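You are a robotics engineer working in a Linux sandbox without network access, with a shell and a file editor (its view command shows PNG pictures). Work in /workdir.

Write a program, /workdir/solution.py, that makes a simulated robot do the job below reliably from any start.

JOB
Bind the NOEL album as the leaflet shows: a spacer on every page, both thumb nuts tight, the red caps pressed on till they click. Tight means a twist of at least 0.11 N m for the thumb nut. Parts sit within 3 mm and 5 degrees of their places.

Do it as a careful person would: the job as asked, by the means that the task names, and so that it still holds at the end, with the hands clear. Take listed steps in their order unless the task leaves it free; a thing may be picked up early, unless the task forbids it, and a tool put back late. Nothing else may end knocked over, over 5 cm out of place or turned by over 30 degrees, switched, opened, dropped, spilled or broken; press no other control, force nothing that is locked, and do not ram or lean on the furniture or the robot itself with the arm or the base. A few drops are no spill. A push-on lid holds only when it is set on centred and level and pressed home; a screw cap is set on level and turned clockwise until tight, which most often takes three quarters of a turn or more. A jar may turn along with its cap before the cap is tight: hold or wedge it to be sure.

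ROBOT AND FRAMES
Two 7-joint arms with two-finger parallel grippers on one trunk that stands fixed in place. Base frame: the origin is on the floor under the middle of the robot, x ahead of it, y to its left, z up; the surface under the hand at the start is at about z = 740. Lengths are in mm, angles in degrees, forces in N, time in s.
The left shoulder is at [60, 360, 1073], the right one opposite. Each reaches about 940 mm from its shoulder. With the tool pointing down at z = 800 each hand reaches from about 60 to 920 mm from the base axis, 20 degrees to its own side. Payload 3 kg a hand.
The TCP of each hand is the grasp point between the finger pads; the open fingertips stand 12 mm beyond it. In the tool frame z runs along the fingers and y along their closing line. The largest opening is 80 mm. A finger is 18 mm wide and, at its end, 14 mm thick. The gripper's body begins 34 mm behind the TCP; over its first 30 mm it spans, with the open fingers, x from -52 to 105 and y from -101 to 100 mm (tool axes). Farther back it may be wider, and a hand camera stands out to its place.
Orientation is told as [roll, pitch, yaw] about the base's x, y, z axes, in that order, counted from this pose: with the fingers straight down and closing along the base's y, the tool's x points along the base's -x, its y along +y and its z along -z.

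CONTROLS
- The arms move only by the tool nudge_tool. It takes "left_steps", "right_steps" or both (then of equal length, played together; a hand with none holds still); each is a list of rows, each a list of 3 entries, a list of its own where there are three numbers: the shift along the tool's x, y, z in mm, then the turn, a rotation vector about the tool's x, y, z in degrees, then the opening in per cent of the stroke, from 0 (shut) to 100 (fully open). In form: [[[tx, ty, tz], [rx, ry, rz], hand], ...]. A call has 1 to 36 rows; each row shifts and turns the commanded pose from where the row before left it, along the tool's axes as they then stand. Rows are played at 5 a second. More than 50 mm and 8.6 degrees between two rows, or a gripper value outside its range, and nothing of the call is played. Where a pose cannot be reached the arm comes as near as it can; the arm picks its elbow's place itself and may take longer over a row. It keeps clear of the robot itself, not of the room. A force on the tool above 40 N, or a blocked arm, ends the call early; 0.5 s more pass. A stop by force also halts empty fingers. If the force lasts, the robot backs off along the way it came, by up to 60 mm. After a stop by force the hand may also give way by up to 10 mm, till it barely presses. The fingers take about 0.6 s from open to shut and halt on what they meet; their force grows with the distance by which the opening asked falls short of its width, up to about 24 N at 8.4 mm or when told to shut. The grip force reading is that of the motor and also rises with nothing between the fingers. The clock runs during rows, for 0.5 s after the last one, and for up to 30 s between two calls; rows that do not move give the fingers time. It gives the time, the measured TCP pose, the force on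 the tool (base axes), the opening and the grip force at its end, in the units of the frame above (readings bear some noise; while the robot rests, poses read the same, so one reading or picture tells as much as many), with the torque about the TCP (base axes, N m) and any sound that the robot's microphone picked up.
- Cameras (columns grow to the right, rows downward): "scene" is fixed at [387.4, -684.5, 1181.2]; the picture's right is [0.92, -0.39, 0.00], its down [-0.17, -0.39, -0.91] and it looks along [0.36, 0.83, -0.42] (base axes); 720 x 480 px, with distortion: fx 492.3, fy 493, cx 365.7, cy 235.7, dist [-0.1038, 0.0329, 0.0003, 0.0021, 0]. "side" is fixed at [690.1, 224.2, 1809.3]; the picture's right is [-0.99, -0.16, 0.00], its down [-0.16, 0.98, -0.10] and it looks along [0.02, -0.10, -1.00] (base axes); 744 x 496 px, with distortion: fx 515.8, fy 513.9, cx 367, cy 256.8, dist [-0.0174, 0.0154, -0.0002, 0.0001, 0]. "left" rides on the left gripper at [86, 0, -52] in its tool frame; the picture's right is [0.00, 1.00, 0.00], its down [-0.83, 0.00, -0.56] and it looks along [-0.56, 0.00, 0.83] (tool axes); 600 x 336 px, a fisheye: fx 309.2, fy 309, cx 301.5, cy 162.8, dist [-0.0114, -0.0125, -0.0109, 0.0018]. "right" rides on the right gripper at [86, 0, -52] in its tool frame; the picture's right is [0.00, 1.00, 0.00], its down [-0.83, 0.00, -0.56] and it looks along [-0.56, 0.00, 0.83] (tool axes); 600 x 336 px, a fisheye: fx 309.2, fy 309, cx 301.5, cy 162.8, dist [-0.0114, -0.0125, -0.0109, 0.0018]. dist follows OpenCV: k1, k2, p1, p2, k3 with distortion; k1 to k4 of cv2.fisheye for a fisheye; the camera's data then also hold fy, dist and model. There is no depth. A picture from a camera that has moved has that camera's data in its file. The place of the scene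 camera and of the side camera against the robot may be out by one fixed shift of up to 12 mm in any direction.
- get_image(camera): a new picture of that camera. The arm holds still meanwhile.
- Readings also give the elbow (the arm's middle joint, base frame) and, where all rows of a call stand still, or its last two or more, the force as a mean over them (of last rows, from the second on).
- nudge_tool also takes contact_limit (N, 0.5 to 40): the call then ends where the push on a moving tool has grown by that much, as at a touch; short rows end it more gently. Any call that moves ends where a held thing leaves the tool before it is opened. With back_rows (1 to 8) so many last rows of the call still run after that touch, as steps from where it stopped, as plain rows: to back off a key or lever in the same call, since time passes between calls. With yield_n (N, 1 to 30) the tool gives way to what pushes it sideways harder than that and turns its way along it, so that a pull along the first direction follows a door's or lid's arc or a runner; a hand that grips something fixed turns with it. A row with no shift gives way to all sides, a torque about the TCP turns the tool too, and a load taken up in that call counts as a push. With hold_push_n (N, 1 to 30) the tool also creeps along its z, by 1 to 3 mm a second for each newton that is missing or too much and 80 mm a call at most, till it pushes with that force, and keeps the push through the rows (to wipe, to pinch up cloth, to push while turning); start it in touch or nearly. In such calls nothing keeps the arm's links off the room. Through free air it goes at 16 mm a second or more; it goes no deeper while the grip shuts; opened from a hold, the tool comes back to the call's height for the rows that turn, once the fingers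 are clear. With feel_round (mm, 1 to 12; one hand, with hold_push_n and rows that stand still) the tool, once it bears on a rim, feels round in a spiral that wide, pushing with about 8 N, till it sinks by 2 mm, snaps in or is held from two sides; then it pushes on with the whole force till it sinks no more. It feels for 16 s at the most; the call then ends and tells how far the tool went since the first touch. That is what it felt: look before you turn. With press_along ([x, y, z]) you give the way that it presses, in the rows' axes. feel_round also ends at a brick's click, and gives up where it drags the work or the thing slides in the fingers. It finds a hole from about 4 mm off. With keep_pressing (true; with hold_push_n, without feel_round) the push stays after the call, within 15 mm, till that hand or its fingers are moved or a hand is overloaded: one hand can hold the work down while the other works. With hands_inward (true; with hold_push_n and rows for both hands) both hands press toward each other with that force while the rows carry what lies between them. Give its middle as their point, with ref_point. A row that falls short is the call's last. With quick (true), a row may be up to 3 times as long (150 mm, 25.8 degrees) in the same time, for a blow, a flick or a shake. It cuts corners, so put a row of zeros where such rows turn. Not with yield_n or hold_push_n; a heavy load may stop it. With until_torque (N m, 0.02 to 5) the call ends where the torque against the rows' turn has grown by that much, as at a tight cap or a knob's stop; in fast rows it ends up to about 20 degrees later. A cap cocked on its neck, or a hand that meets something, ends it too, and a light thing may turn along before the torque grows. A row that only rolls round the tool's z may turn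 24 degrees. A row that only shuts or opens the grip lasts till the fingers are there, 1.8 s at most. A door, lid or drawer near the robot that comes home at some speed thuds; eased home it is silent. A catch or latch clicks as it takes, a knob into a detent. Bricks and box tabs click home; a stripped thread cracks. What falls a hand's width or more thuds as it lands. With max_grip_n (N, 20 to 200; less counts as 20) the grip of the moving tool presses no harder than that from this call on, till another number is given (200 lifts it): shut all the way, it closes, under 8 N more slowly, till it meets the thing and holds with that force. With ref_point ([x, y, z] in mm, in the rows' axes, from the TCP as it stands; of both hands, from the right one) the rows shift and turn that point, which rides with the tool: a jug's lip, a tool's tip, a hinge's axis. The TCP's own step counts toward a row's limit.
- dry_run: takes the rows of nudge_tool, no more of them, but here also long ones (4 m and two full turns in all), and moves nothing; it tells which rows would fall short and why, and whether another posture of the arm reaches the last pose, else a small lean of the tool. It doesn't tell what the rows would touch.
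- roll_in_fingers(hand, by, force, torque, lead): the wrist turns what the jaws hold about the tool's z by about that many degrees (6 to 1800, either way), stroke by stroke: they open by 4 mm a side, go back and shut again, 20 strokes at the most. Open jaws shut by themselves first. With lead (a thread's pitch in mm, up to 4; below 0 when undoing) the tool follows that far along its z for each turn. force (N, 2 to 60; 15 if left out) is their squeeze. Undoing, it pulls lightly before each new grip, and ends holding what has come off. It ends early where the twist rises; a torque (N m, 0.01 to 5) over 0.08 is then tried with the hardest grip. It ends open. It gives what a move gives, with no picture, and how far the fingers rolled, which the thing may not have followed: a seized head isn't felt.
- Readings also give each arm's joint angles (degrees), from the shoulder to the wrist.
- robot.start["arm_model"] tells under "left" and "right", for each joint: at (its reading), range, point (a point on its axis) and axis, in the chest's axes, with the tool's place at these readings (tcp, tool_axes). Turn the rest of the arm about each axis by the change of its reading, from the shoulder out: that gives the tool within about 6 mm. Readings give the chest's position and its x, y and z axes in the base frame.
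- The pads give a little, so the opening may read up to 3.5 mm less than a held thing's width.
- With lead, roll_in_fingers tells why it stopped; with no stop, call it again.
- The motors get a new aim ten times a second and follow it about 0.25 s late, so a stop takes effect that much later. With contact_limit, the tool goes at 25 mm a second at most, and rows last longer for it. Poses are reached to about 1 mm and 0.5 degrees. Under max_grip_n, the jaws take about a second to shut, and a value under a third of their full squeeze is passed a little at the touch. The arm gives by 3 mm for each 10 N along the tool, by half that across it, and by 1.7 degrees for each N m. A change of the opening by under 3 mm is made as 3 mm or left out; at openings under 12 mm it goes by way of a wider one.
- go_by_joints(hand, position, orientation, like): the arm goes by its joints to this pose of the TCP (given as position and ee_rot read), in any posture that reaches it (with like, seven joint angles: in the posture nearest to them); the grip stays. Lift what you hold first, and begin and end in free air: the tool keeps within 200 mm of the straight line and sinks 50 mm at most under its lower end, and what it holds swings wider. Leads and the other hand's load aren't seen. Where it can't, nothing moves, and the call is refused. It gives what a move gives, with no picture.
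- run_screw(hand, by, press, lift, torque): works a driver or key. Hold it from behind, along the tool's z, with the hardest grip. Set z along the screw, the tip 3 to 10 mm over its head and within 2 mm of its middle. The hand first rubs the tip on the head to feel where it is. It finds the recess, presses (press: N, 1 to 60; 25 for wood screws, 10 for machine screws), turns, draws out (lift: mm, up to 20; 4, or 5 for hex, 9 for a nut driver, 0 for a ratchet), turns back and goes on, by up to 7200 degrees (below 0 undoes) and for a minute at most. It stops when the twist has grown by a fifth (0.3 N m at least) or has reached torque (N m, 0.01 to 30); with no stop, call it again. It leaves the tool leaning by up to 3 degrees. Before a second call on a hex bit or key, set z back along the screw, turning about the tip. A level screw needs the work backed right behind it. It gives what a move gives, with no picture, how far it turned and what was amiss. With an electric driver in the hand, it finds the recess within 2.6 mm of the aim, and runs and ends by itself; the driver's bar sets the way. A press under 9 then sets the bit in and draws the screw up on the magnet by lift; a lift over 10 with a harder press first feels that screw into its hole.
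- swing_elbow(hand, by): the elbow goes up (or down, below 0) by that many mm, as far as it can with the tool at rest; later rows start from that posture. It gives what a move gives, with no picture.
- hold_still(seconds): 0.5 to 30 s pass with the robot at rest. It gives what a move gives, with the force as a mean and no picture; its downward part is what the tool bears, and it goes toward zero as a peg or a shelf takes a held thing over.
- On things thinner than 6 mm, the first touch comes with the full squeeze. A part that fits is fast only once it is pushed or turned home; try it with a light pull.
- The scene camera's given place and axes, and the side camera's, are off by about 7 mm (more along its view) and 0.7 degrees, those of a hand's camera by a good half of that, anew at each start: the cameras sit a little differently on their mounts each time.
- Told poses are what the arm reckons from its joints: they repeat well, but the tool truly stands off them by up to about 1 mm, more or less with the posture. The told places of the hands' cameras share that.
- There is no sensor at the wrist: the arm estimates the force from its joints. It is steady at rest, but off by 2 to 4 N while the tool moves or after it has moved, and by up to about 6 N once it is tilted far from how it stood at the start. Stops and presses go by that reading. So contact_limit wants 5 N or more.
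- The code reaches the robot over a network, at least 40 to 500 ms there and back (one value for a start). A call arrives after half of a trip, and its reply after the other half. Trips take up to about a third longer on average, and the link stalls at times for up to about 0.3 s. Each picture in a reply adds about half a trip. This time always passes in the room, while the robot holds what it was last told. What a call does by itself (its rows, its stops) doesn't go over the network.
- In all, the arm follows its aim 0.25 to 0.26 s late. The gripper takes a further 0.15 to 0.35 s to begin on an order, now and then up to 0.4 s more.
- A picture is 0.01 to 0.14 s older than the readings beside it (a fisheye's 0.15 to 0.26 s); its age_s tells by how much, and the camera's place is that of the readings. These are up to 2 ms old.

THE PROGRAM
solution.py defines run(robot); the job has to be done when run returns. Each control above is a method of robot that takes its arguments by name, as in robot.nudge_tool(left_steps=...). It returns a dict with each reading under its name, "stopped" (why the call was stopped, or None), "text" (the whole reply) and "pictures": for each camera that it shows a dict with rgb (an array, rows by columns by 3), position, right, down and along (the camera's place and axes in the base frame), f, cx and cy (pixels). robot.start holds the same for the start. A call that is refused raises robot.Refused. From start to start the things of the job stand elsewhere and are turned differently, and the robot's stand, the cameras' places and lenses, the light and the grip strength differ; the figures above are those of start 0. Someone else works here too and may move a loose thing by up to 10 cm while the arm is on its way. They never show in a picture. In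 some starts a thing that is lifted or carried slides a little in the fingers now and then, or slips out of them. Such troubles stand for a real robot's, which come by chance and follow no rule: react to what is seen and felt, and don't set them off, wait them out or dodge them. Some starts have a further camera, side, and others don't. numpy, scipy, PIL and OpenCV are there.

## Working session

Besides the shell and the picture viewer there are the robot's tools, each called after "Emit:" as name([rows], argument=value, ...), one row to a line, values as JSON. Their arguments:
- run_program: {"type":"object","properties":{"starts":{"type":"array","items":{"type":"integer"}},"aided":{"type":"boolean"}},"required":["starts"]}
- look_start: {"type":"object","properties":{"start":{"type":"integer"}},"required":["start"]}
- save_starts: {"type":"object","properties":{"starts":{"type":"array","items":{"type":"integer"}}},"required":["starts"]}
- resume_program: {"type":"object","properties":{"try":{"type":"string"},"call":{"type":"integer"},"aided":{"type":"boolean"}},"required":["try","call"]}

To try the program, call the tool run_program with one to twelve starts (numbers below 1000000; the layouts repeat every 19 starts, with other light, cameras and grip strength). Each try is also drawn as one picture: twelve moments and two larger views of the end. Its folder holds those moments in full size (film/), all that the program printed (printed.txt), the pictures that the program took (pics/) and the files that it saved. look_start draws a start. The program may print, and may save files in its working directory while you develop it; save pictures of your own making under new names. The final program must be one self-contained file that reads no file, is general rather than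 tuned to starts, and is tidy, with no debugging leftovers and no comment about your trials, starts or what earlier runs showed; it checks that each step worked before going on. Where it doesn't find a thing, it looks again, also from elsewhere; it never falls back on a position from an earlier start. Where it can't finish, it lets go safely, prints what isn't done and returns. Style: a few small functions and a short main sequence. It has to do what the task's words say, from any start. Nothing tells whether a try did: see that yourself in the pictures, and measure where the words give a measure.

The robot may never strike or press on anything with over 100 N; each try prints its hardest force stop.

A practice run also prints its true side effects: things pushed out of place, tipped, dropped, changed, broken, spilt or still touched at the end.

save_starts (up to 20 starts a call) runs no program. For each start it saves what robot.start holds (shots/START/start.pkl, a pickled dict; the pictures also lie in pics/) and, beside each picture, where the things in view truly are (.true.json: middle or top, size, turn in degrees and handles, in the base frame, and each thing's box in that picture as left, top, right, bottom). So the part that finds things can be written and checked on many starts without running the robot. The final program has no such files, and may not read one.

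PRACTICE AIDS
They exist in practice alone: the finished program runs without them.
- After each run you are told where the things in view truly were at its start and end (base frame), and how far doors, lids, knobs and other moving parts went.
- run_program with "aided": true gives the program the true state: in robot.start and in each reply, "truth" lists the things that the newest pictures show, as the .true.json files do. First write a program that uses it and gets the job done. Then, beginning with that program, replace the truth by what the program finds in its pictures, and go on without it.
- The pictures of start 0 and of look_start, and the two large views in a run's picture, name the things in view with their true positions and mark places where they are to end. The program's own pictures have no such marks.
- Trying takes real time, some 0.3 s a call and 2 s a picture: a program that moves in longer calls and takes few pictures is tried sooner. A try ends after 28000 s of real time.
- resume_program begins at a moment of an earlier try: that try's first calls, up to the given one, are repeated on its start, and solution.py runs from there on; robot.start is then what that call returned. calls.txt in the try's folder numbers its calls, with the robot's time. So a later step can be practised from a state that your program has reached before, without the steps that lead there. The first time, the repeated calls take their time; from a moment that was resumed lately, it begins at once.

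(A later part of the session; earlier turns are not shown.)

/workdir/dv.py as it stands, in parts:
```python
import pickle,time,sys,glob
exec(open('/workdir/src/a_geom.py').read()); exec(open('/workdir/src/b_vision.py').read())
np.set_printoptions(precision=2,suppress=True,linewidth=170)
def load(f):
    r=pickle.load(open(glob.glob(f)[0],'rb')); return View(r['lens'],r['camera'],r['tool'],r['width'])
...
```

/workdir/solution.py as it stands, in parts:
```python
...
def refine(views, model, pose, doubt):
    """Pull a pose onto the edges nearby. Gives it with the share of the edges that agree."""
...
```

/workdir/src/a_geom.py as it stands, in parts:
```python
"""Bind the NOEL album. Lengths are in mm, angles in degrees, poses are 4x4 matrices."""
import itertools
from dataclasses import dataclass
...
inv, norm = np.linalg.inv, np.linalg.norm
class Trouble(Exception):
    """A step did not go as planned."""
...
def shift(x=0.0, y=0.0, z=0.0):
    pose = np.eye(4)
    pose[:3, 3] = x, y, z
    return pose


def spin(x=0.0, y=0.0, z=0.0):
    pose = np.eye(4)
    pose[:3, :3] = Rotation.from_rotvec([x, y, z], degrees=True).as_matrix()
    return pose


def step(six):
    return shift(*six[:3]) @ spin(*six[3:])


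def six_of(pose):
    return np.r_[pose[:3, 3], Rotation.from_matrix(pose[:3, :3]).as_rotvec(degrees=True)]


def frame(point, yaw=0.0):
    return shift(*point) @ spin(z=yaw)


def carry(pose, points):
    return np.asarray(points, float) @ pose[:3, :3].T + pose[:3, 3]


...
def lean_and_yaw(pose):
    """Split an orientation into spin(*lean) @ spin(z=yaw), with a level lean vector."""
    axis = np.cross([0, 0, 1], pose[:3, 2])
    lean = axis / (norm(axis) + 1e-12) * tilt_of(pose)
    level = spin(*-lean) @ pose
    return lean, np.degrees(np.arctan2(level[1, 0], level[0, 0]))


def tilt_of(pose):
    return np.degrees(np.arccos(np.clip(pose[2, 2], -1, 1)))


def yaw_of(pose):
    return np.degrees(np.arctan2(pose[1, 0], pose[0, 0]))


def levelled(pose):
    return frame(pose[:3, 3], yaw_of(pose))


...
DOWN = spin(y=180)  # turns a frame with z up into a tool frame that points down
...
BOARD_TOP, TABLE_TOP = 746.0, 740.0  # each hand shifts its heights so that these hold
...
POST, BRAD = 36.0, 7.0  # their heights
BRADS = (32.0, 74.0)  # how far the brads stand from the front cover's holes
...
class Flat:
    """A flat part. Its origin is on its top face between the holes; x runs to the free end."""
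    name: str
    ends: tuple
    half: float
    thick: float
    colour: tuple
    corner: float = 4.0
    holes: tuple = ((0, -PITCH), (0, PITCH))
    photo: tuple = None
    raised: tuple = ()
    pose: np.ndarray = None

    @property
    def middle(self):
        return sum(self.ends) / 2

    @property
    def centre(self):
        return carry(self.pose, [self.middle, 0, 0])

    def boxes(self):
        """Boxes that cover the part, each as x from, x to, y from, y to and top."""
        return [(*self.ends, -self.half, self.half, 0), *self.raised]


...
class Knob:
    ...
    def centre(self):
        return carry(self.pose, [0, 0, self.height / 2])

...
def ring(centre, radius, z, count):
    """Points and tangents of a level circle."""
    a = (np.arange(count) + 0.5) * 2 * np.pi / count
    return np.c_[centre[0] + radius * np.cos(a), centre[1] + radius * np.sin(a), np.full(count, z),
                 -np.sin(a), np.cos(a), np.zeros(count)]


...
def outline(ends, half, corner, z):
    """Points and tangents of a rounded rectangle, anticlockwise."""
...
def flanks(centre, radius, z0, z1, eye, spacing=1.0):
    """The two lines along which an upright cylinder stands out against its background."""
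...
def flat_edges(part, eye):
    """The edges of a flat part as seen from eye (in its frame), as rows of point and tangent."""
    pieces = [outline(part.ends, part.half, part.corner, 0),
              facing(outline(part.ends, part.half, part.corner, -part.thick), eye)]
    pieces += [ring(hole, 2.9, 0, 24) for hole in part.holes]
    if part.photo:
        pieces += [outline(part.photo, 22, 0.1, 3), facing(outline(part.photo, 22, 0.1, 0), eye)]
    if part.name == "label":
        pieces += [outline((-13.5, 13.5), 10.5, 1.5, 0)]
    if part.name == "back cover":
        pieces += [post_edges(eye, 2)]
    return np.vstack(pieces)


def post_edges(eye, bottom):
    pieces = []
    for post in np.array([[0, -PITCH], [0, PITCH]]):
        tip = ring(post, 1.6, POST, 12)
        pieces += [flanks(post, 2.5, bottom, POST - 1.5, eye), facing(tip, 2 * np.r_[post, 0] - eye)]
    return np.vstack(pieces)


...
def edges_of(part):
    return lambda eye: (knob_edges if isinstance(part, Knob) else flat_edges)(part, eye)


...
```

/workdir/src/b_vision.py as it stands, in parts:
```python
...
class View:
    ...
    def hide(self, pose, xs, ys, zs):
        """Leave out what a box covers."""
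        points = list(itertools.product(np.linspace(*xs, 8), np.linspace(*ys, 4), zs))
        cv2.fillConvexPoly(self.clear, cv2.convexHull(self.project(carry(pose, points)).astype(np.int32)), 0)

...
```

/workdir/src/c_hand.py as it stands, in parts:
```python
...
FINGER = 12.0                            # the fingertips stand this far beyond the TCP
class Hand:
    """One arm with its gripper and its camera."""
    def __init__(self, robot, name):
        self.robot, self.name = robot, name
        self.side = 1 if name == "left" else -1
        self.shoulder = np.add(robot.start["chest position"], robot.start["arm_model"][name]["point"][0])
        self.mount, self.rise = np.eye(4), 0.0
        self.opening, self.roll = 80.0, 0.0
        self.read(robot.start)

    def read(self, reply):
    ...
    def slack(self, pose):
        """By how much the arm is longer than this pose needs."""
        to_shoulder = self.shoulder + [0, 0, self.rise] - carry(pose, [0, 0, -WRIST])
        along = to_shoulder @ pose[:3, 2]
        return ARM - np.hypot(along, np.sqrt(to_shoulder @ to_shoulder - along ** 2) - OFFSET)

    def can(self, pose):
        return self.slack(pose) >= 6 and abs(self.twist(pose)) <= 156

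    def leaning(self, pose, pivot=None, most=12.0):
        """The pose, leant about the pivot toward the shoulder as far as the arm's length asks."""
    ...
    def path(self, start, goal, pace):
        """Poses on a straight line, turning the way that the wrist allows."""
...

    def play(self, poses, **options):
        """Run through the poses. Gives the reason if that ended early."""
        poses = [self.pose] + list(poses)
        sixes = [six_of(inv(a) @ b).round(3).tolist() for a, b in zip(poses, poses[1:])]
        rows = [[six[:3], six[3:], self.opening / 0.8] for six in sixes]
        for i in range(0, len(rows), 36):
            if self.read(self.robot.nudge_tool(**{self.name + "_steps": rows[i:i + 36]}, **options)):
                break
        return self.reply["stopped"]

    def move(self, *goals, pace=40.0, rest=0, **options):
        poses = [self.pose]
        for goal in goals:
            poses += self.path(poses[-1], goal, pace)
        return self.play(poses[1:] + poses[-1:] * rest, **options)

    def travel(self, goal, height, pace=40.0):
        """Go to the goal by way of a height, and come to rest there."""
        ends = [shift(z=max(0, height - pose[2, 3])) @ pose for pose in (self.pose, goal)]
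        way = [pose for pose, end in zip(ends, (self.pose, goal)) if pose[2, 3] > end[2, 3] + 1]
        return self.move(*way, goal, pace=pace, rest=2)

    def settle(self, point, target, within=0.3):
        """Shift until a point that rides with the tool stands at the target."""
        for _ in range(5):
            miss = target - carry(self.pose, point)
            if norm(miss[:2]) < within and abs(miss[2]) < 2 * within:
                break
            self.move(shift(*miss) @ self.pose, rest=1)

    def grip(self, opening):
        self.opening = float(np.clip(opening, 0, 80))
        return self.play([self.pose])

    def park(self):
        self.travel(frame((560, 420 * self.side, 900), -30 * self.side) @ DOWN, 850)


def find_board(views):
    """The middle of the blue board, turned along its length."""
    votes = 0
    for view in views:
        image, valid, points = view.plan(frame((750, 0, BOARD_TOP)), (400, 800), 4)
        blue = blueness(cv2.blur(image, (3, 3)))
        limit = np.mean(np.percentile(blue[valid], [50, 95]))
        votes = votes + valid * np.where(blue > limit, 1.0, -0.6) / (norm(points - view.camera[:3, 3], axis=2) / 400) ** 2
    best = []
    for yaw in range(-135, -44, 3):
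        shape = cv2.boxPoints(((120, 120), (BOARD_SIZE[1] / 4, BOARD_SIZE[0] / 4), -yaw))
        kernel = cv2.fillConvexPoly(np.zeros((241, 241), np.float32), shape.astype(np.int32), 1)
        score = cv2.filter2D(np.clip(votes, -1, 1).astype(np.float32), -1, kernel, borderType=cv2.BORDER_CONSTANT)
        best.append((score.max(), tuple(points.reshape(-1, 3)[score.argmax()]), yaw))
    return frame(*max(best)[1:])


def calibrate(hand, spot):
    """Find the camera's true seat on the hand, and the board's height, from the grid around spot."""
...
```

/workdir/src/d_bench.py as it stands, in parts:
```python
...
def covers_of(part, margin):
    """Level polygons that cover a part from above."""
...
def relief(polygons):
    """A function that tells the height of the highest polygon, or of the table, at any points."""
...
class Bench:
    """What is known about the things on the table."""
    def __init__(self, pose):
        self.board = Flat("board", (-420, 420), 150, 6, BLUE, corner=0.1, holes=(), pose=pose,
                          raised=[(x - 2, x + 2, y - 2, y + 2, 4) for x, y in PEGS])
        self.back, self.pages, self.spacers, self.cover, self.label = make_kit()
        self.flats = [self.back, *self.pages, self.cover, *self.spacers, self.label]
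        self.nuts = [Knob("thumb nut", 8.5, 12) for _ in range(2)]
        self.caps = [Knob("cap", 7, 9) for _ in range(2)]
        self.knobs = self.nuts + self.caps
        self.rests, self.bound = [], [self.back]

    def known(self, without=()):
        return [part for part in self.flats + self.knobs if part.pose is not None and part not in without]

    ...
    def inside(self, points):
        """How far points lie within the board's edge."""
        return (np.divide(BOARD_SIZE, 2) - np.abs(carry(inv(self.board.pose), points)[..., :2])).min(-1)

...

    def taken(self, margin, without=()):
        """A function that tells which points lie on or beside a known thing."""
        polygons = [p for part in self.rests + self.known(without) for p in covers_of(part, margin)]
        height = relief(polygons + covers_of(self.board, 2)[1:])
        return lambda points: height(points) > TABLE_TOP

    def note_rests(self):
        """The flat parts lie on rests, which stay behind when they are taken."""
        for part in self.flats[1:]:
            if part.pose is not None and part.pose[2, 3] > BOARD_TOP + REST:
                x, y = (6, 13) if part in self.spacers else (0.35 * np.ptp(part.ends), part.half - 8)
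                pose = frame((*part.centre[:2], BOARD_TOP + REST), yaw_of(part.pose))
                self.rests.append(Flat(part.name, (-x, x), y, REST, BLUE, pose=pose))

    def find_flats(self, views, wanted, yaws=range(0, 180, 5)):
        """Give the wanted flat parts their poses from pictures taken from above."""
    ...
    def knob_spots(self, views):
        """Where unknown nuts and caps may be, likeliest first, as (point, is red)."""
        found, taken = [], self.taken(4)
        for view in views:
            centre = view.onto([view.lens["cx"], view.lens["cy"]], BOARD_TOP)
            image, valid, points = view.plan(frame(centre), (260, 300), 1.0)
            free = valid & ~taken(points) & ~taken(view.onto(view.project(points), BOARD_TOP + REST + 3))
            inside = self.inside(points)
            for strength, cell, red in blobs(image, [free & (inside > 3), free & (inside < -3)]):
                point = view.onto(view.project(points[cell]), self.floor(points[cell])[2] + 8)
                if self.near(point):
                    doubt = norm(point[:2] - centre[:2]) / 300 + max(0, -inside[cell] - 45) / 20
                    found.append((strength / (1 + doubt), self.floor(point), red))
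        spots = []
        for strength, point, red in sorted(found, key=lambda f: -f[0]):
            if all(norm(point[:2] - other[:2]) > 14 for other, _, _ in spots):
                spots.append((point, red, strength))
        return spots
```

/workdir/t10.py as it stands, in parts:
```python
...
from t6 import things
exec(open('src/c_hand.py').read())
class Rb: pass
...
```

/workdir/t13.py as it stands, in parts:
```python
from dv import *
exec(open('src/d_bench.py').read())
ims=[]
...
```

View /workdir/v/a.png

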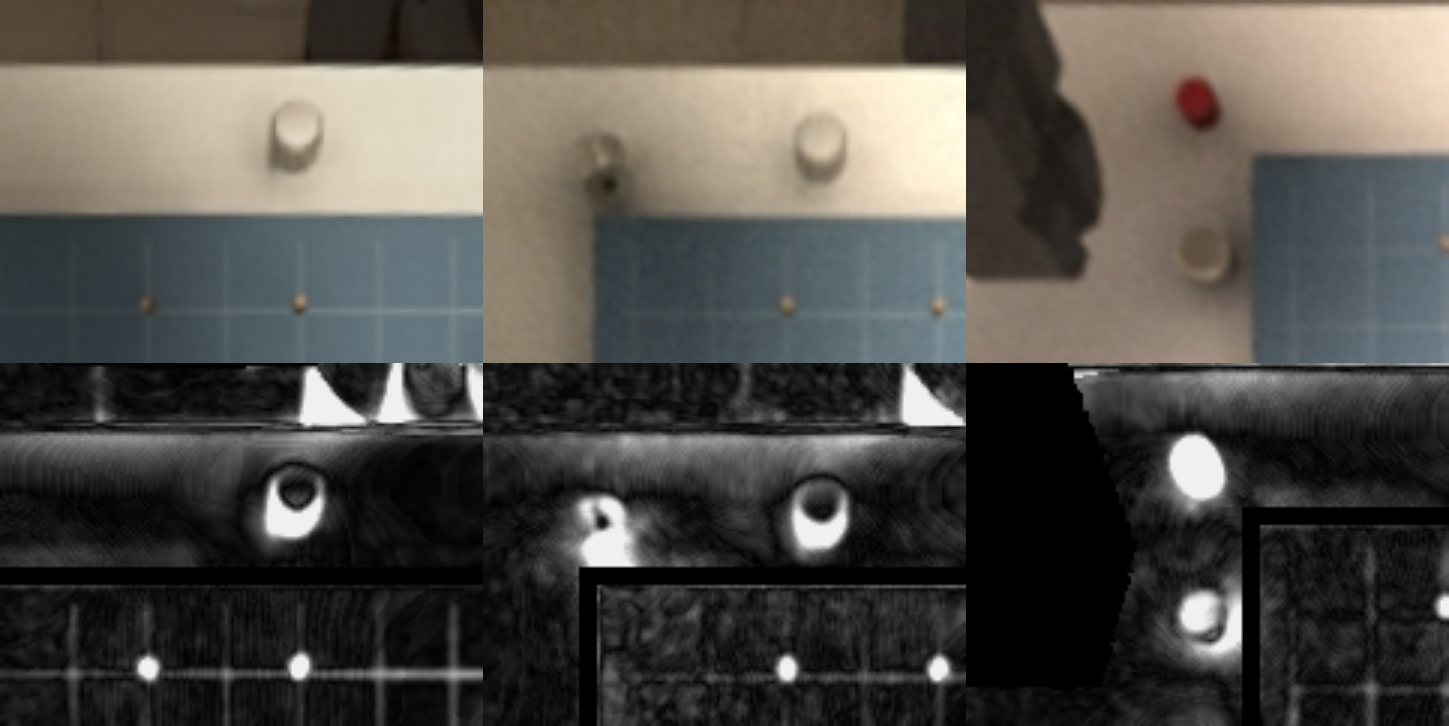

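```bash
cd /workdir; python3 - <<'E'
s=open('src/d_bench.py').read()
s=s.replace('max(0, -inside[cell] - 45) / 20','max(0, -inside[cell] - 32) / 15')
s=s.replace('''            if all(norm(point[:2] - other[:2]) > 14 for other, _, _ in spots):
                spots.append((point, red, strength))
        return spots
''','''            if strength > 0.025 and all(norm(point[:2] - other[:2]) > 14 for other, _ in spots):
                spots.append((point, red))
        return spots

    def find_knobs(self, views, wanted):
        """Give the wanted nuts and caps rough poses from pictures taken from above."""
        for point, red in self.knob_spots(views):
            knob = next((knob for knob in wanted if knob.pose is None and (knob in self.caps) == red), None)
            if knob and all(norm(point[:2] - other[:2]) > 8 for other in self.barren):
                knob.pose = frame(point)

    def move_album(self, motion):
        for part in self.bound:
            part.pose = motion @ part.pose

    def free_spots(self, without):
        """Points of the board with room for the fingers all round, nearest to the album first."""
        grid = [(x, y, 0) for x in range(-390, 391, 15) for y in range(-120, 121, 15)]
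        points = carry(self.board.pose, grid)
        loose = [part for part in self.flats if part not in self.bound]
        points = points[~self.taken(24, without)(points) & ~self.taken(42, without + self.knobs + self.bound, False)(points)] \\
            if loose else points
        return sorted(points, key=lambda point: norm(point - self.back.pose[:3, 3]))
''')
s=s.replace('self.rests, self.bound = [], [self.back]','self.rests, self.bound, self.barren = [], [self.back], []')
s=s.replace('''    def taken(self, margin, without=()):
        """A function that tells which points lie on or beside a known thing."""
        polygons = [p for part in self.rests + self.known(without) for p in covers_of(part, margin)]
        height = relief(polygons + covers_of(self.board, 2)[1:])
        return lambda points: height(points) > TABLE_TOP
''','''    def taken(self, margin, without=()):
        """A function that tells which points lie on or beside a known thing."""
        parts = [part for part in self.rests + self.known() if part not in without]
        height = relief([p for part in parts for p in covers_of(part, margin)] + covers_of(self.board, margin)[1:])
        return lambda points: height(points) > TABLE_TOP
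''')
s=s.replace('''        loose = [part for part in self.flats if part not in self.bound]
        points = points[~self.taken(24, without)(points) & ~self.taken(42, without + self.knobs + self.bound, False)(points)] \\
            if loose else points
''','''        crowded = self.taken(24, without)(points) | self.taken(42, without + self.rests + self.bound)(points)
        points = points[~crowded]
''')
open('src/d_bench.py','w').write(s)

s=open('src/c_hand.py').read()
a=s.index('    def play(');b=s.index('def find_board')
s=s[:a]+'''    def play(self, poses, **options):
        """Run through the poses. Gives the reason if that ended early."""
        poses = [self.pose] + list(poses)
        sixes = [six_of(inv(a) @ b).round(3).tolist() for a, b in zip(poses, poses[1:])]
        rows = [[six[:3], six[3:], self.opening / 0.8] for six in sixes]
        for i in range(0, len(rows), 36):
            if self.read(self.robot.nudge_tool(**{self.name + "_steps": rows[i:i + 36]}, **options)):
                break
        return self.reply["stopped"]

    def move(self, *goals, pace=40.0, rest=0):
        poses = [self.pose]
        for goal in goals:
            poses += self.path(poses[-1], goal, pace)
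        if self.play(poses[1:] + poses[-1:] * rest):
            raise Trouble(self.reply["stopped"])
        if norm(self.pose[:3, 3] - poses[-1][:3, 3]) > 8:
            raise Trouble(f"the {self.name} hand fell short of its goal")

    def feel(self, goal, limit=8.0, pace=4.0, rest=2):
        """Move slowly toward the goal. Tells whether something was touched on the way."""
        poses = self.path(self.pose, goal, pace)
        return bool(self.play(poses + poses[-1:] * rest, contact_limit=limit))

    def lift(self, height, pace=12.0):
        self.move(shift(z=height) @ self.pose, pace=pace, rest=2)

    def travel(self, goal, height):
        """Go to the goal by way of a height, and come to rest there."""
        way = [shift(z=height - pose[2, 3]) @ pose for pose in (self.pose, goal) if pose[2, 3] < height - 1]
        self.move(*way, goal, rest=2)

    def settle(self, point, target, within=0.4):
        """Shift until a point that rides with the tool stands at the target."""
        for _ in range(4):
            miss = target - carry(self.pose, point)
            if norm(miss[:2]) < within and abs(miss[2]) < 2 * within:
                break
            self.move(shift(*miss) @ self.pose, rest=1)

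    def grip(self, opening):
        self.opening = float(np.clip(opening, 0, 80))
        self.play([self.pose])

    def park(self):
        if not self.parked:
            self.travel(frame((560, 420 * self.side, 900), -30 * self.side) @ DOWN, 850)
        self.parked = True


@functools.cache
def underside(width, opening):
    """Points of the hand that face the table, for the fingers' sweep from an opening to a width."""
    def patch(xs, ys, z, spacing):
        return list(itertools.product(*[np.linspace(*r, int(np.ptp(r) / spacing) + 2) for r in (xs, ys)], [z]))

    points = patch((-9, 9), (width / 2, opening / 2 + 14), FINGER, 3) + patch((-13, 13), (width / 2 + 7, opening / 2 + 29), -8, 5)
    points += patch((-30, 30), (0, 100), -34, 7) + patch((-52, -30), (0, 40), -41, 7)
    points += patch((30, 93), (0, 30), -45, 7) + patch((110, 110), (0, 30), -69, 7)
    return np.vstack([points, np.multiply(points, [1, -1, 1])])


'''+s[b:]
s=s.replace('self.opening, self.roll = 80.0, 0.0','self.opening, self.parked = 80.0, False')
open('src/c_hand.py','w').write(s)
s=open('src/a_geom.py').read()
s=s.replace('import itertools','import functools\nimport itertools')
s=s.replace('''    def boxes(self):''','''    @property
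    def width(self):
        return 2 * self.half

    def boxes(self):''')
s=s.replace('''    @property
    def upright(self):''','''    @property
    def width(self):
        return 2 * self.radius

    @property
    def upright(self):''')
s=s.replace('''        pieces += [post_edges(eye, 2)]
''','''        pieces += [post_edges(eye, 2)]
    if part.name == "front cover":
        pieces += [piece for x in BRADS for piece in (flanks(np.array([x, 0]), 2.2, 0.5, BRAD - 1, eye), ring((x, 0), 1.6, BRAD, 12))]
''')
open('src/a_geom.py','w').write(s)
E
cat > src/e_plan.py <<'E'


# ------------------------------------------------------------------ choosing grips and places

SPARE = 12.0  # the fingers open this much wider than a part before they take it


def gap(ground, tool, part):
    """How far a hand that is about to grip the part stands above the things under it."""
    points = carry(tool, underside(part.width, part.width + SPARE))
    return (points[:, 2] - ground(points)).min()


@functools.cache
def flat_grips(part, final):
    """Tool poses in a flat part's frame, handiest first. A final grip keeps the holes in view."""
    long = part.ends[1] > 50
    if final:
        best, spots = (46, range(22, 53, 6)) if long else (0, [0])
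    else:
        best, spots = part.middle, range(part.ends[0] + 12, part.ends[1] - 11, 6)
    grips = []
    for x, flip, roll, pitch, lap in itertools.product(spots, (0,) if final else (0, 180), (0, 1.5, -1.5, 3, -3, 4.5, -4.5),
                                                       (0, 5, -5), (2.5, 1, -0.8)):
        sink = part.thick + lap + part.half * abs(np.sin(np.radians(roll)))
        cost = abs(x - best) / 15 + abs(roll) + abs(pitch) / 4 + (2.5 - lap) ** 2 / 2 + flip / 1000
        grips.append((cost, shift(x, 0, -sink) @ spin(roll, pitch) @ spin(z=flip) @ shift(z=FINGER) @ DOWN))
    return [grip for _, grip in sorted(grips, key=lambda g: g[0])]


@functools.cache
def knob_grips(knob, tilt, final):
    """Tool poses in the frame of a nut or cap that stands at a tilt, handiest first."""
    grips, middle = [], shift(z=knob.height / 2)
    if tilt:
        for lean, flip, depth in itertools.product((38, 32, 25), (0, 180), (2.5, 1)):
            pose = middle @ spin(y=lean - tilt) @ spin(z=flip) @ shift(z=FINGER - depth) @ DOWN
            grips.append((-lean / 10 - depth, pose))
    else:
        for yaw, pitch, aside, tips in itertools.product(range(0, 360, 15), (0, 5, 10, 20), (0,) if final else (0, 4, -4),
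                                                         (2.5, 4, 5.5)):
            pose = spin(z=yaw) @ shift(z=tips + 9 * np.sin(np.radians(pitch))) @ spin(y=pitch) @ shift(aside, 0, FINGER) @ DOWN
            grips.append((pitch / 5 + abs(aside) + (tips - 2.5) ** 2 / 2, pose))
    return [grip for _, grip in sorted(grips, key=lambda g: g[0])]


def grips_for(part, final):
    if isinstance(part, Flat):
        return flat_grips(part, final)
    return knob_grips(part, 90 * round(tilt_of(part.pose) / 90), final)


def serves(hand, ground, part, tool, drop=0.0):
    return hand.can(tool) and gap(ground, tool, part) >= 0.6 - drop


def final_grip(hand, ground, part, pose, seats):
    """The handiest grip with which a hand can take a part from a pose to one of its seats."""
    for grip in grips_for(part, True):
        if hand.can(pose @ grip) and any(hand.can(seat @ grip) for seat in seats) and serves(hand, ground, part, pose @ grip):
            return grip
    return None


def flat_stands(bench, part):
    """Poses in which a flat part lies firmly on the row of spacers and their rests, or else on the board."""
    ground = bench.ground([part], 0)
    taken = bench.taken(5, [part] + [thing for thing in bench.rests + bench.spacers if thing.name == "spacer" and thing not in bench.bound])
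    local = np.array(list(itertools.product(np.arange(*part.ends, 2.0), np.arange(-part.half, part.half + 1, 2.0), [0])))
    row = [rest.pose[:3, 3] for rest in bench.rests if rest.name == "spacer"]
    level = frame((0, 0, 0), yaw_of(bench.back.pose))
    spots = [point + level[:3, 0] * along for along in sorted(range(-30, 30, 5), key=abs) for point in row]
    for spot in spots + bench.free_spots([part]):
        pose = shift(*spot[:2]) @ level @ shift(-part.middle)
        points = carry(pose, local)
        heights = ground(points)
        bearing = local[heights > heights.max() - 1.5] - [part.middle, 0, 0]
        margin = [min(20, np.ptp(part.ends) / 15), 6] if part.photo is None else [20, 6]
        if (bearing[:, :2].min(0) <= np.negative(margin)).all() and (bearing[:, :2].max(0) >= margin).all() and not taken(points).any():
            yield shift(z=heights.max() + part.thick) @ pose
E
cat > src/f_job.py <<'E'


# ------------------------------------------------------------------ the job

class Job:
    def __init__(self, robot):
        self.robot = robot
        self.hands = [Hand(robot, "left"), Hand(robot, "right")]
        self.hand = self.binder = self.bench = self.load = self.held = None
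        self.level = 0.0

    def use(self, hand):
        """Let one hand work, with the other out of its way."""
        for other in self.hands:
            if other is not hand:
                other.park()
        self.hand, hand.parked = hand, False
        return hand

    def go(self, goal):
        """Travel to a tool pose, just high enough to clear everything on the way."""
        hand, points = self.hand, underside(0, 80)
        if isinstance(self.load, Flat):
            points = np.vstack([points, carry(self.held, outline(self.load.ends, self.load.half, 0.1, -self.load.thick)[:, :3])])
        ground, need = self.bench.ground([self.load], 9), BOARD_TOP + 24 + FINGER
        for pose in hand.path(hand.pose, goal, 12):
            there = carry(pose, points)
            need = max(need, pose[2, 3] + (ground(there) - there[:, 2]).max() + 10)
        hand.travel(goal, need)

    # ---- finding things

    def overview(self, hand, along, across=-20):
        """A picture of the board from above."""
        spot = carry(self.bench.board.pose, [along, across, 255])
        self.use(hand).travel(frame(spot, 180) @ spin(y=25) @ DOWN, 900)
        return hand.look()

    def survey(self):
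        """Calibrate both cameras and find all parts."""
        pictures = self.robot.start["pictures"]
        bench = self.bench = Bench(find_board([hand.view(pictures[hand.name]) for hand in self.hands]))
        views = []
        for hand in self.hands[::-1]:
            yaw = calibrate(self.use(hand), bench.board.pose @ shift(-150 * hand.side, -35))
            bench.board.pose = frame(bench.board.pose[:3, 3], yaw)
            views += [self.overview(hand, -along * hand.side) for along in (340, 110)]
        doubt = (9, 9, 0.2, 0.05, 0.05, 0.3)
        rough, _ = fit(views[1], edges_of(bench.board), bench.board.pose, (21, 21, 0, 0, 0, 0), doubt)
        pose, _ = refine(views, edges_of(bench.board), rough, doubt)
        bench.board.pose = frame((*pose[:2, 3], BOARD_TOP), yaw_of(pose))
        bench.find_flats(views, bench.flats, [yaw % 180])
        bench.note_rests()
        bench.find_knobs(views, bench.knobs)
        for part in bench.flats:
            self.locate(part)
        self.find_posts()

    def locate(self, part, near=None):
        """Search for a part whose place is not known: first near a point, then all over."""
        bench = self.bench
        rounds = [[(along, across) for along in alongs] for alongs, across in
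                  (((300, 80, -80, -300), -20), ((380, 200, 20, -160, -340), -70), ((340, 130, -130, -340), 30))]
        if near is not None:
            along = np.clip(carry(inv(bench.board.pose), near)[0], -360, 360)
            rounds.insert(0, [(along - 35, -20), (along + 35, -20)])
        for spots in rounds:
            if part.pose is not None:
                return
            views = []
            for along, across in spots:
                side = np.sign(carry(bench.board.pose, [along, 0, 0])[1] + 120 * self.hand.side)
                views.append(self.overview(self.hands[int(side < 0)], along, across))
            (bench.find_flats if isinstance(part, Flat) else bench.find_knobs)(views, [part])
        if part.pose is None:
            raise Trouble(f"the {part.name} was not found")

    def find_posts(self):
        """Measure the back cover from close by; the hand that reaches its posts best will bind."""
        back = self.bench.back
        ends = [back.pose, back.pose @ shift(2 * back.middle) @ spin(z=180)]
        for end in sorted(ends, key=lambda pose: -pose[:3, 0] @ self.bench.board.pose[:3, 0]):
            goal = end @ shift(50, 0, 65) @ DOWN
            self.binder = self.use(max(self.hands, key=lambda hand: hand.slack(goal)))
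            self.binder.travel(self.binder.leaning(goal), 840)
            view = self.binder.look()
            pose, agreed = fit(view, edges_of(back), end, (6, 6, 0, 0, 0, 1.5), (5, 5, 2, 0.3, 0.3, 2))
            if min(agreed, refine([view], lambda eye: post_edges(eye, 2), pose, [0.3] * 6)[1]) > 0.4:
                back.pose = levelled(pose)
                return
        raise Trouble("the posts were not found")

    def inspect(self, part, grip):
        """Look at a loose part from just above a grip. Tells whether it lies about as was thought."""
        hand, before = self.hand, part.pose
        hand.opening = part.width + SPARE if isinstance(part, Flat) else 45
        self.go(shift(z=30) @ part.pose @ grip)
        view = hand.look()
        part.pose = (measure_flat if isinstance(part, Flat) else measure_knob)(view, part, self.bench)
        if part.pose is None:
            self.locate(part, before[:3, 3])
            return False
        change = six_of(inv(before) @ part.pose)
        return norm(change[:3]) < 7 and norm(change[3:]) < 5

    # ---- moving things

    def pick(self, part, grip):
        hand, goal = self.hand, part.pose @ grip
        hand.opening = part.width + SPARE
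        hand.move(shift(z=14) @ goal, pace=15, rest=1)
        if gap(self.bench.ground([part]), goal, part) < 1.2 and part.pose[2, 3] < BOARD_TOP + 5 and isinstance(part, Flat):
            hand.feel(shift(z=-3) @ goal, 5, pace=2)
            hand.lift(0.5)
        elif hand.feel(goal):
            raise Trouble(f"the fingers met something beside the {part.name}")
        else:
            hand.settle([0, 0, 0], goal[:3, 3], 0.7)
        hand.grip(0)
        self.load, self.held = part, inv(hand.pose) @ part.pose
        hand.lift(22)
        self.check_load(hand.look())

    def check_load(self, view):
        """Measure how the part sits in the fingers."""
        hand, part = self.hand, self.load
        if not -4 < hand.width - part.width < 2:
            raise Trouble(f"the {part.name} is not in the fingers")
        if isinstance(part, Flat):
            pose, agreed = measure_held_flat(view, part, self.held)
        else:
            pose, agreed = fit(view, edges_of(part), hand.pose @ self.held, (2, 2, 2, 0, 0, 0), (2, 2, 1, 1, 1, 0.1))
        if agreed < 0.4:
            raise Trouble(f"the {part.name} sits badly in the fingers")
        self.held = inv(hand.pose) @ pose

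    def release(self, rise=30):
        part = self.load
        self.hand.grip(part.width + SPARE - 2)
        self.load = None
        self.hand.lift(rise)

    def put(self, pose):
        """Set the load down in a pose."""
        hand, part = self.hand, self.load
        self.go(hand.leaning(shift(z=14) @ pose @ inv(self.held)))
        self.check_load(hand.look())
        goal = hand.leaning(pose @ inv(self.held))
        hand.feel(shift(z=0.4) @ goal, 6)
        part.pose = pose
        self.release()

    def relay_plan(self, part, seats):
        """A hand, a grip and a place to bring a part to, from where the binding hand can take it on."""
        bench = self.bench
        ground, holders = bench.ground([part]), []
        for hand in sorted(self.hands, key=lambda hand: hand is not self.hand):
            grips = [grip for grip in grips_for(part, False) if hand.can(part.pose @ grip)]
            holders += [(hand, grip) for grip in grips[:300] if serves(hand, ground, part, part.pose @ grip)][:60]
        for stand in itertools.islice(flat_stands(bench, part), 60):
            if final_grip(self.binder, ground, part, stand, seats) is not None:
                for hand, grip in holders:
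                    if serves(hand, ground, part, stand @ grip):
                        return hand, grip, stand
        return None

    def fetch(self, part, seats):
        """Get a part into the binding hand, held so that it can go to one of its seats."""
        for _ in range(8):
            self.locate(part)
            if isinstance(part, Flat) and part.middle == 0 and part.pose[:3, 0] @ seats[0][:3, 0] < 0:
                part.pose = part.pose @ spin(z=180)
            grip = final_grip(self.binder, self.bench.ground([part]), part, part.pose, seats)
            plan = (self.binder, grip, None) if grip is not None else self.relay_plan(part, seats)
            if plan is None:
                raise Trouble(f"there is no way to take the {part.name}")
            hand, grip, stand = plan
            self.use(hand)
            if self.inspect(part, grip):
                self.pick(part, grip)
                if stand is None:
                    return
                self.put(stand)
        raise Trouble(f"the {part.name} could not be fetched")

    # ---- binding

    def aim(self, pose, lowest):
        """The tool pose that holds the load in a pose, leant enough to go on down to the lowest one."""
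        tool = self.hand.leaning(lowest @ inv(self.held), lowest[:3, 3])
        return shift(*pose[:3, 3] - lowest[:3, 3]) @ tool

    def thread(self, part, seat, tips, sight, pins):
        """Lower a flat part over two pins to its seat, which is given in the album's frame."""
        hand, bench = self.hand, self.bench
        over = shift(z=tips + part.thick - seat[2, 3]) @ seat
        for _ in range(4):
            self.go(self.aim(bench.back.pose @ over @ shift(*sight), bench.back.pose @ seat))
            view = hand.look()
            self.check_load(view)
            view.hide(hand.pose @ self.held, part.ends, (-part.half, part.half), (-part.thick, 0))
            pose, agreed = fit(view, pins, bench.back.pose, (5, 5, 0, 0, 0, 0), (4, 4, 0.7, 0.05, 0.05, 0.4))
            if agreed < 0.35:
                raise Trouble("the pins are not where they were")
            bench.move_album(levelled(pose) @ inv(bench.back.pose))
            album = bench.back.pose
            goal = self.aim(album @ over @ shift(z=2.5), album @ seat)
            hand.move(goal, pace=12, rest=2)
            hand.settle(self.held[:3, 3], (goal @ self.held)[:3, 3])
            hand.feel(shift(z=-6.5) @ hand.pose, 6, pace=2)
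            self.check_load(hand.look())
            if (inv(album @ over) @ hand.pose @ self.held)[2, 3] < -2.2:
                break
            hand.lift(10)
        else:
            raise Trouble(f"the {part.name} did not go onto its pins")
        goal = self.aim(album @ seat, album @ seat)
        goal = shift(z=max(0.6, 1.0 - gap(bench.ground([part], 0.5), goal, part))) @ goal
        if goal[2, 3] < hand.pose[2, 3] - 1:
            hand.feel(goal, 10, pace=5, rest=0)
        part.pose = album @ seat
        self.release(35)
        pose, agreed = fit(hand.look(), edges_of(part), part.pose, (0, 0, 3, 0, 0, 0), (1, 1, 2, 0.5, 0.5, 0.5))
        miss = six_of(inv(part.pose) @ pose)
        if agreed < 0.4 or norm(miss[:2]) > 2.5 or miss[2] > 2:
            raise Trouble(f"the {part.name} does not lie in its seat")
        bench.bound.append(part)

    def stack(self, part):
        """Put a page, a spacer or the front cover on the posts."""
        seat, level = shift(z=self.level + part.thick), self.level
        self.fetch(part, [self.bench.back.pose @ seat])
        self.thread(part, seat, POST, (24, 0, 6), lambda eye: post_edges(eye, level + 1))
        self.level += part.thick


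def measure_flat(view, part, bench):
    """The pose of a loose flat part in a close picture, or None if it is not about where it was."""
    model = edges_of(part)
    pose, agreed = fit(view, model, part.pose, (6, 6, 0, 0, 0, 3), (5, 5, 2, 0.5, 0.5, 3))
    if agreed < 0.62:
        tilted = [fit(view, model, part.pose @ step(lift), (6, 6, 0, 0, 0, 3), (5, 5, 4, 5, 3, 3)) for lift in
                  [(0, 0, z, roll, 0, 0) for z in (-6, 0, 6) for roll in (-7, 0, 7)]]
        pose, agreed = max(tilted + [(pose, agreed)], key=lambda result: result[1])
    return pose if agreed > 0.5 else None


def measure_held_flat(view, part, held):
    """The pose of a flat part in the fingers, where it may have swivelled."""
    pivot = shift(inv(held)[0, 3])
    model = lambda eye: edges_of(part)(carry(pivot, eye)) - np.r_[pivot[:3, 3], 0, 0, 0]
    pose, agreed = fit(view, model, view.tool @ held @ pivot, (3, 1.5, 1.5, 0, 6, 0), (3, 1, 1.5, 1, 4, 1))
    return pose @ inv(pivot), agreed


def run(robot):
    job = Job(robot)
    job.survey()
    bench = job.bench
    for page, spacer in zip(bench.pages, sorted(bench.spacers, key=lambda s: -s.centre[1])):
        job.stack(page)
        job.stack(spacer)
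    job.stack(bench.cover)
E
cat > src/z_dev.py <<'E'


# ---- development harness
import pickle, time, traceback, sys
np.set_printoptions(precision=2, suppress=True, linewidth=200)
DEV = dict(n=0, calls=0, t0=time.time(), job=None)
def desc(T): return None if T is None else np.r_[T[:3, 3], lean_and_yaw(T)[0][:2], lean_and_yaw(T)[1]]
def log(*a): print(f"[{DEV['calls']}]", *a)
class Proxy:
    def __init__(s, robot): s._r = robot; s.start = robot.start; s.Refused = robot.Refused
    def __getattr__(s, name):
        f = getattr(s._r, name)
        def call(**k):
            r = f(**k); DEV['calls'] += 1; DEV['time'] = r.get('time', DEV.get('time'))
            if r.get('stopped'): log('  stop', str(r['stopped'])[:110])
            for line in r['text'].splitlines():
                if any(w in line.lower() for w in ('sound', 'click', 'thud', 'crack', 'heard')): log('  SOUND', line[:150])
            return r
        return call
_look = Hand.look
def look(h):
    v = _look(h); DEV['n'] += 1; who = sys._getframe(1).f_code.co_name
    job = DEV['job']
    if who != 'calibrate':
        pickle.dump(dict(lens=v.lens, camera=v.camera, tool=v.tool, width=h.width, held=job and job.held, load=job and job.load and job.load.name,
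                         poses=job and job.bench and [(p.name, p.pose) for p in job.bench.flats + job.bench.knobs + [job.bench.board]]), open(f"{DEV['n']:03d}_{who}.pkl", 'wb'))
    return v
Hand.look = look
_fit = fit
def fit(view, model, pose, reach, doubt):
    r = _fit(view, model, pose, reach, doubt); who = sys._getframe(1).f_code.co_name
    if who not in ('find_flats', '<listcomp>', '<genexpr>') and not DEV.get('quiet'): log(f"  #{DEV['n']} {who}", six_of(inv(pose) @ r[0]), round(r[1], 2))
    return r
class Dumper(pickle.Pickler):
    def persistent_id(s, o): return 'robot' if isinstance(o, Proxy) else None
def freeze(job):
    def enc(o):
        if isinstance(o, (Job, Bench, Hand, Flat, Knob)):
            if id(o) not in ids:
                ids[id(o)] = len(ids); table[ids[id(o)]] = (type(o).__name__, {k: enc(v) for k, v in vars(o).items() if k not in ('robot', 'reply')})
            return ('@', ids[id(o)])
        if isinstance(o, list): return [enc(x) for x in o]
        return o
    ids, table = {}, {}
    enc(job); pickle.dump((table, DEV['n']), open(f"state_{DEV['calls']}.pkl", 'wb'))
def thaw(path, robot):
    table, DEV['n'] = pickle.load(open(path, 'rb')); DEV['calls'] = int(path.split('_')[-1][:-4])
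    objs = {i: object.__new__(globals()[c]) for i, (c, _) in table.items()}
    def dec(o):
        if isinstance(o, tuple) and len(o) == 2 and isinstance(o[0], str) and o[0] == '@': return objs[o[1]]
        if isinstance(o, list): return [dec(x) for x in o]
        return o
    for i, (c, d) in table.items():
        vars(objs[i]).update({k: dec(v) for k, v in d.items()})
        if c in ('Job', 'Hand'): objs[i].robot = robot
    DEV['job'] = objs[0]
    return objs[0]
def traced(name, state=False):
    f = getattr(Job, name)
    def g(job, *a, **k):
        DEV['job'] = job
        if state: freeze(job)
        log(name, *[x.name for x in a if hasattr(x, 'name')], *([job.hand.name] if job.hand else []), f"t={DEV.get('time')} real={time.time() - DEV['t0']:.0f}" if state else '')
        return f(job, *a, **k)
    setattr(Job, name, g)
for _n in ('survey', 'stack', 'screw', 'press', 'label', 'finish'):
    if hasattr(Job, _n): traced(_n, True)
for _n in ('pick', 'put', 'thread', 'recover'):
    if hasattr(Job, _n): traced(_n)
_run = run
def run(robot):
    try:
        (globals().get('experiment') or _run)(Proxy(robot))
    except Exception:
        print(traceback.format_exc()[-700:])
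    if DEV['job']: freeze(DEV['job'])
    log('END', DEV.get('time'), round(time.time() - DEV['t0']))
E
cat > build.sh <<'E'
#!/bin/bash
# build.sh [dev|final] [extra files]
cd /workdir; m=$1; shift
if [ "$m" = final ]; then cat src/[a-h]_*.py > solution.py; else cat src/[a-h]_*.py src/z_dev.py "$@" > solution.py; fi
python3 -c "exec(compile(open('solution.py').read(),'solution.py','exec'))" && wc -l solution.py
E
chmod +x build.sh; ./build.sh dev
cat > t14.py <<'E'
import pickle,time,glob
for f in sorted(glob.glob('src/[a-h]_*.py')): exec(open(f).read())
np.set_printoptions(precision=1,suppress=True,linewidth=170)
def desc(T): return np.r_[T[:3,3],lean_and_yaw(T)[0][:2],lean_and_yaw(T)[1]]
class Rb: start=pickle.load(open('shots/0/start.pkl','rb'))
for y0 in (135,85,35,-15):
    job=Job(Rb); b=job.bench=Bench(frame((750,y0,746),-90)); job.binder=job.hand=job.hands[0]
    b.back.pose=frame((810,y0+104,748),-90)
    for p,(x,v) in zip(b.pages+[b.cover],[(840,285),(840,-275),(750,270),(750,-260),(655,250)]): p.pose=frame((x,y0+v,756),-90)@shift(-p.middle)
    for p,v in zip(b.spacers,(90,30,-30,-90)): p.pose=frame((680,y0+v,757),-90)
    b.label.pose=frame((655,y0-205,755),-90); b.note_rests(); level=0
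    for part in [x for pair in zip(b.pages,b.spacers) for x in pair]+[b.cover,b.label]:
        level+=part.thick; seat=b.back.pose@shift(53*(part is b.label),0,level); t=time.time(); out=''
        g=final_grip(job.binder,b.ground([part]),part,part.pose,[seat])
        if g is None:
            plan=job.relay_plan(part,[seat])
            if plan is None: print(y0,part.name,'NO PLAN',time.time()-t)
            else:
                out=f'via {plan[0].name} {desc(plan[1]@DOWN)} to {desc(plan[2])[:3]}'; part.pose=plan[2]; g=final_grip(job.binder,b.ground([part]),part,part.pose,[seat])
        part.pose=seat
        if g is not None: print(y0,part.name,desc(g@DOWN),'gap %.1f'%gap(b.ground([part],0.5),seat@g,part),out,round(time.time()-t,1))
        b.bound.append(part)
E
python3 t14.py
```

```text
1237 solution.py
135 page L [46.   0.   6.5  0.  -0.   0. ] gap -2.5  0.0
135 spacer [ 0.   0.   5.5  0.  -0.   0. ] gap -2.5  0.0
135 page E [52.   0.   6.5  0.  -0.   0. ] gap 1.5 via right [121.   -0.3   5.7   1.5   5.  180. ] to [680. 191. 760.] 0.2
135 spacer [ 0.   0.   5.5  0.  -0.   0. ] gap -2.5  0.0
135 page O [46.   0.   6.5  0.  -0.   0. ] gap 1.5  0.0
135 spacer [ 0.   0.   5.5  0.  -0.   0. ] gap -2.5  0.0
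135 page N [46.   0.   6.5  0.  -0.   0. ] gap 1.5 via left [-1.  -0.9  7.4  4.5 -5.  -0. ] to [680. 219. 756.] 0.2
135 spacer [ 0.   0.   5.5  0.  -0.   0. ] gap -2.5  0.0
135 front cover [46.   0.   6.5  0.  -0.   0. ] gap 1.5  0.0
135 label [ 0.   0.   7.5  0.  -0.   0. ] gap -2.5  0.0
85 page L [46.   0.   6.5  0.  -0.   0. ] gap -2.5  0.0
85 spacer [ 0.   0.   5.5  0.  -0.   0. ] gap -2.5  0.0
85 page E [52.   0.   6.5  0.  -0.   0. ] gap 1.5 via right [114.    0.    6.5   0.    0.  180. ] to [680. 141. 760.] 0.2
85 spacer [ 0.   0.   5.5  0.  -0.   0. ] gap -2.5  0.0
85 page O [46.   0.   6.5  0.  -0.   0. ] gap 1.5  0.0
85 spacer [ 0.   0.   5.5  0.  -0.   0. ] gap -2.5  0.0
85 page N [46.   0.   6.5  0.  -0.   0. ] gap 1.5 via right [ 54.    0.    6.5   0.    0.  180. ] to [680. 169. 756.] 0.2
85 spacer [ 0.   0.   5.5  0.  -0.   0. ] gap -2.5  0.0
85 front cover [46.   0.   6.5  0.  -0.   0. ] gap 1.5  0.0
85 label [ 0.   0.   7.5  0.  -0.   0. ] gap -2.5  0.0
35 page L [34.   0.   6.5  0.  -0.   0. ] gap -3.7  0.0
35 spacer [ 0.   0.   5.5  0.  -0.   0. ] gap -2.5  0.0
35 page E [51.   0.   6.5  0.  -5.   0. ] gap 0.7 via right [ 60.    0.    6.5   0.    0.  180. ] to [680.  91. 760.] 0.3
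35 spacer [ 0.   0.   5.5  0.  -0.   0. ] gap -2.5  0.0
35 page O [40.   0.   6.5  0.  -0.   0. ] gap 1.5  0.0
35 spacer [ 0.   0.   5.5  0.  -0.   0. ] gap -2.5  0.0
35 page N [40.   0.   6.5  0.  -0.   0. ] gap 1.5 via right [ 54.    0.    6.5   0.    0.  180. ] to [680. 119. 756.] 0.2
35 spacer [ 0.   0.   5.5  0.  -0.   0. ] gap -2.5  0.0
35 front cover [46.   0.   6.5  0.  -0.   0. ] gap 1.5  0.0
35 label [-1.   0.   7.5  0.  -5.   0. ] gap -3.3  0.0
-15 page L [27.  -0.6  6.4  3.  -5.  -0. ] gap -6.7  0.0
-15 spacer [-1.   0.   5.5  0.  -5.   0. ] gap -3.3  0.0
-15 page E [45.  -0.9  4.1  4.5 -5.  -0. ] gap -4.0 via right [108.    0.    6.5   0.    0.  180. ] to [680.  36. 760.] 0.4
-15 spacer [-1.   0.   5.5  0.  -5.   0. ] gap -3.3  0.0
-15 page O [21.  -0.3  5.7  1.5 -5.  -0. ] gap -0.9  0.0
-15 spacer [-1.   0.   5.5  0.  -5.   0. ] gap -3.3  0.0
-15 page N [21.  -0.3  5.7  1.5 -5.  -0. ] gap -0.9 via right [ 54.    0.    6.5   0.    0.  180. ] to [680.  69. 756.] 0.3
-15 spacer [-1.   0.   5.5  0.  -5.   0. ] gap -3.3  0.0
-15 front cover [27.  -0.3  5.7  1.5 -5.  -0. ] gap -0.9  0.0
-15 label [-1.  -0.9  7.8  4.5 -5.  -0. ] gap -5.1 via right [  1.    0.    7.5   0.    0.  180. ] to [680.  40. 755.] 0.1
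```

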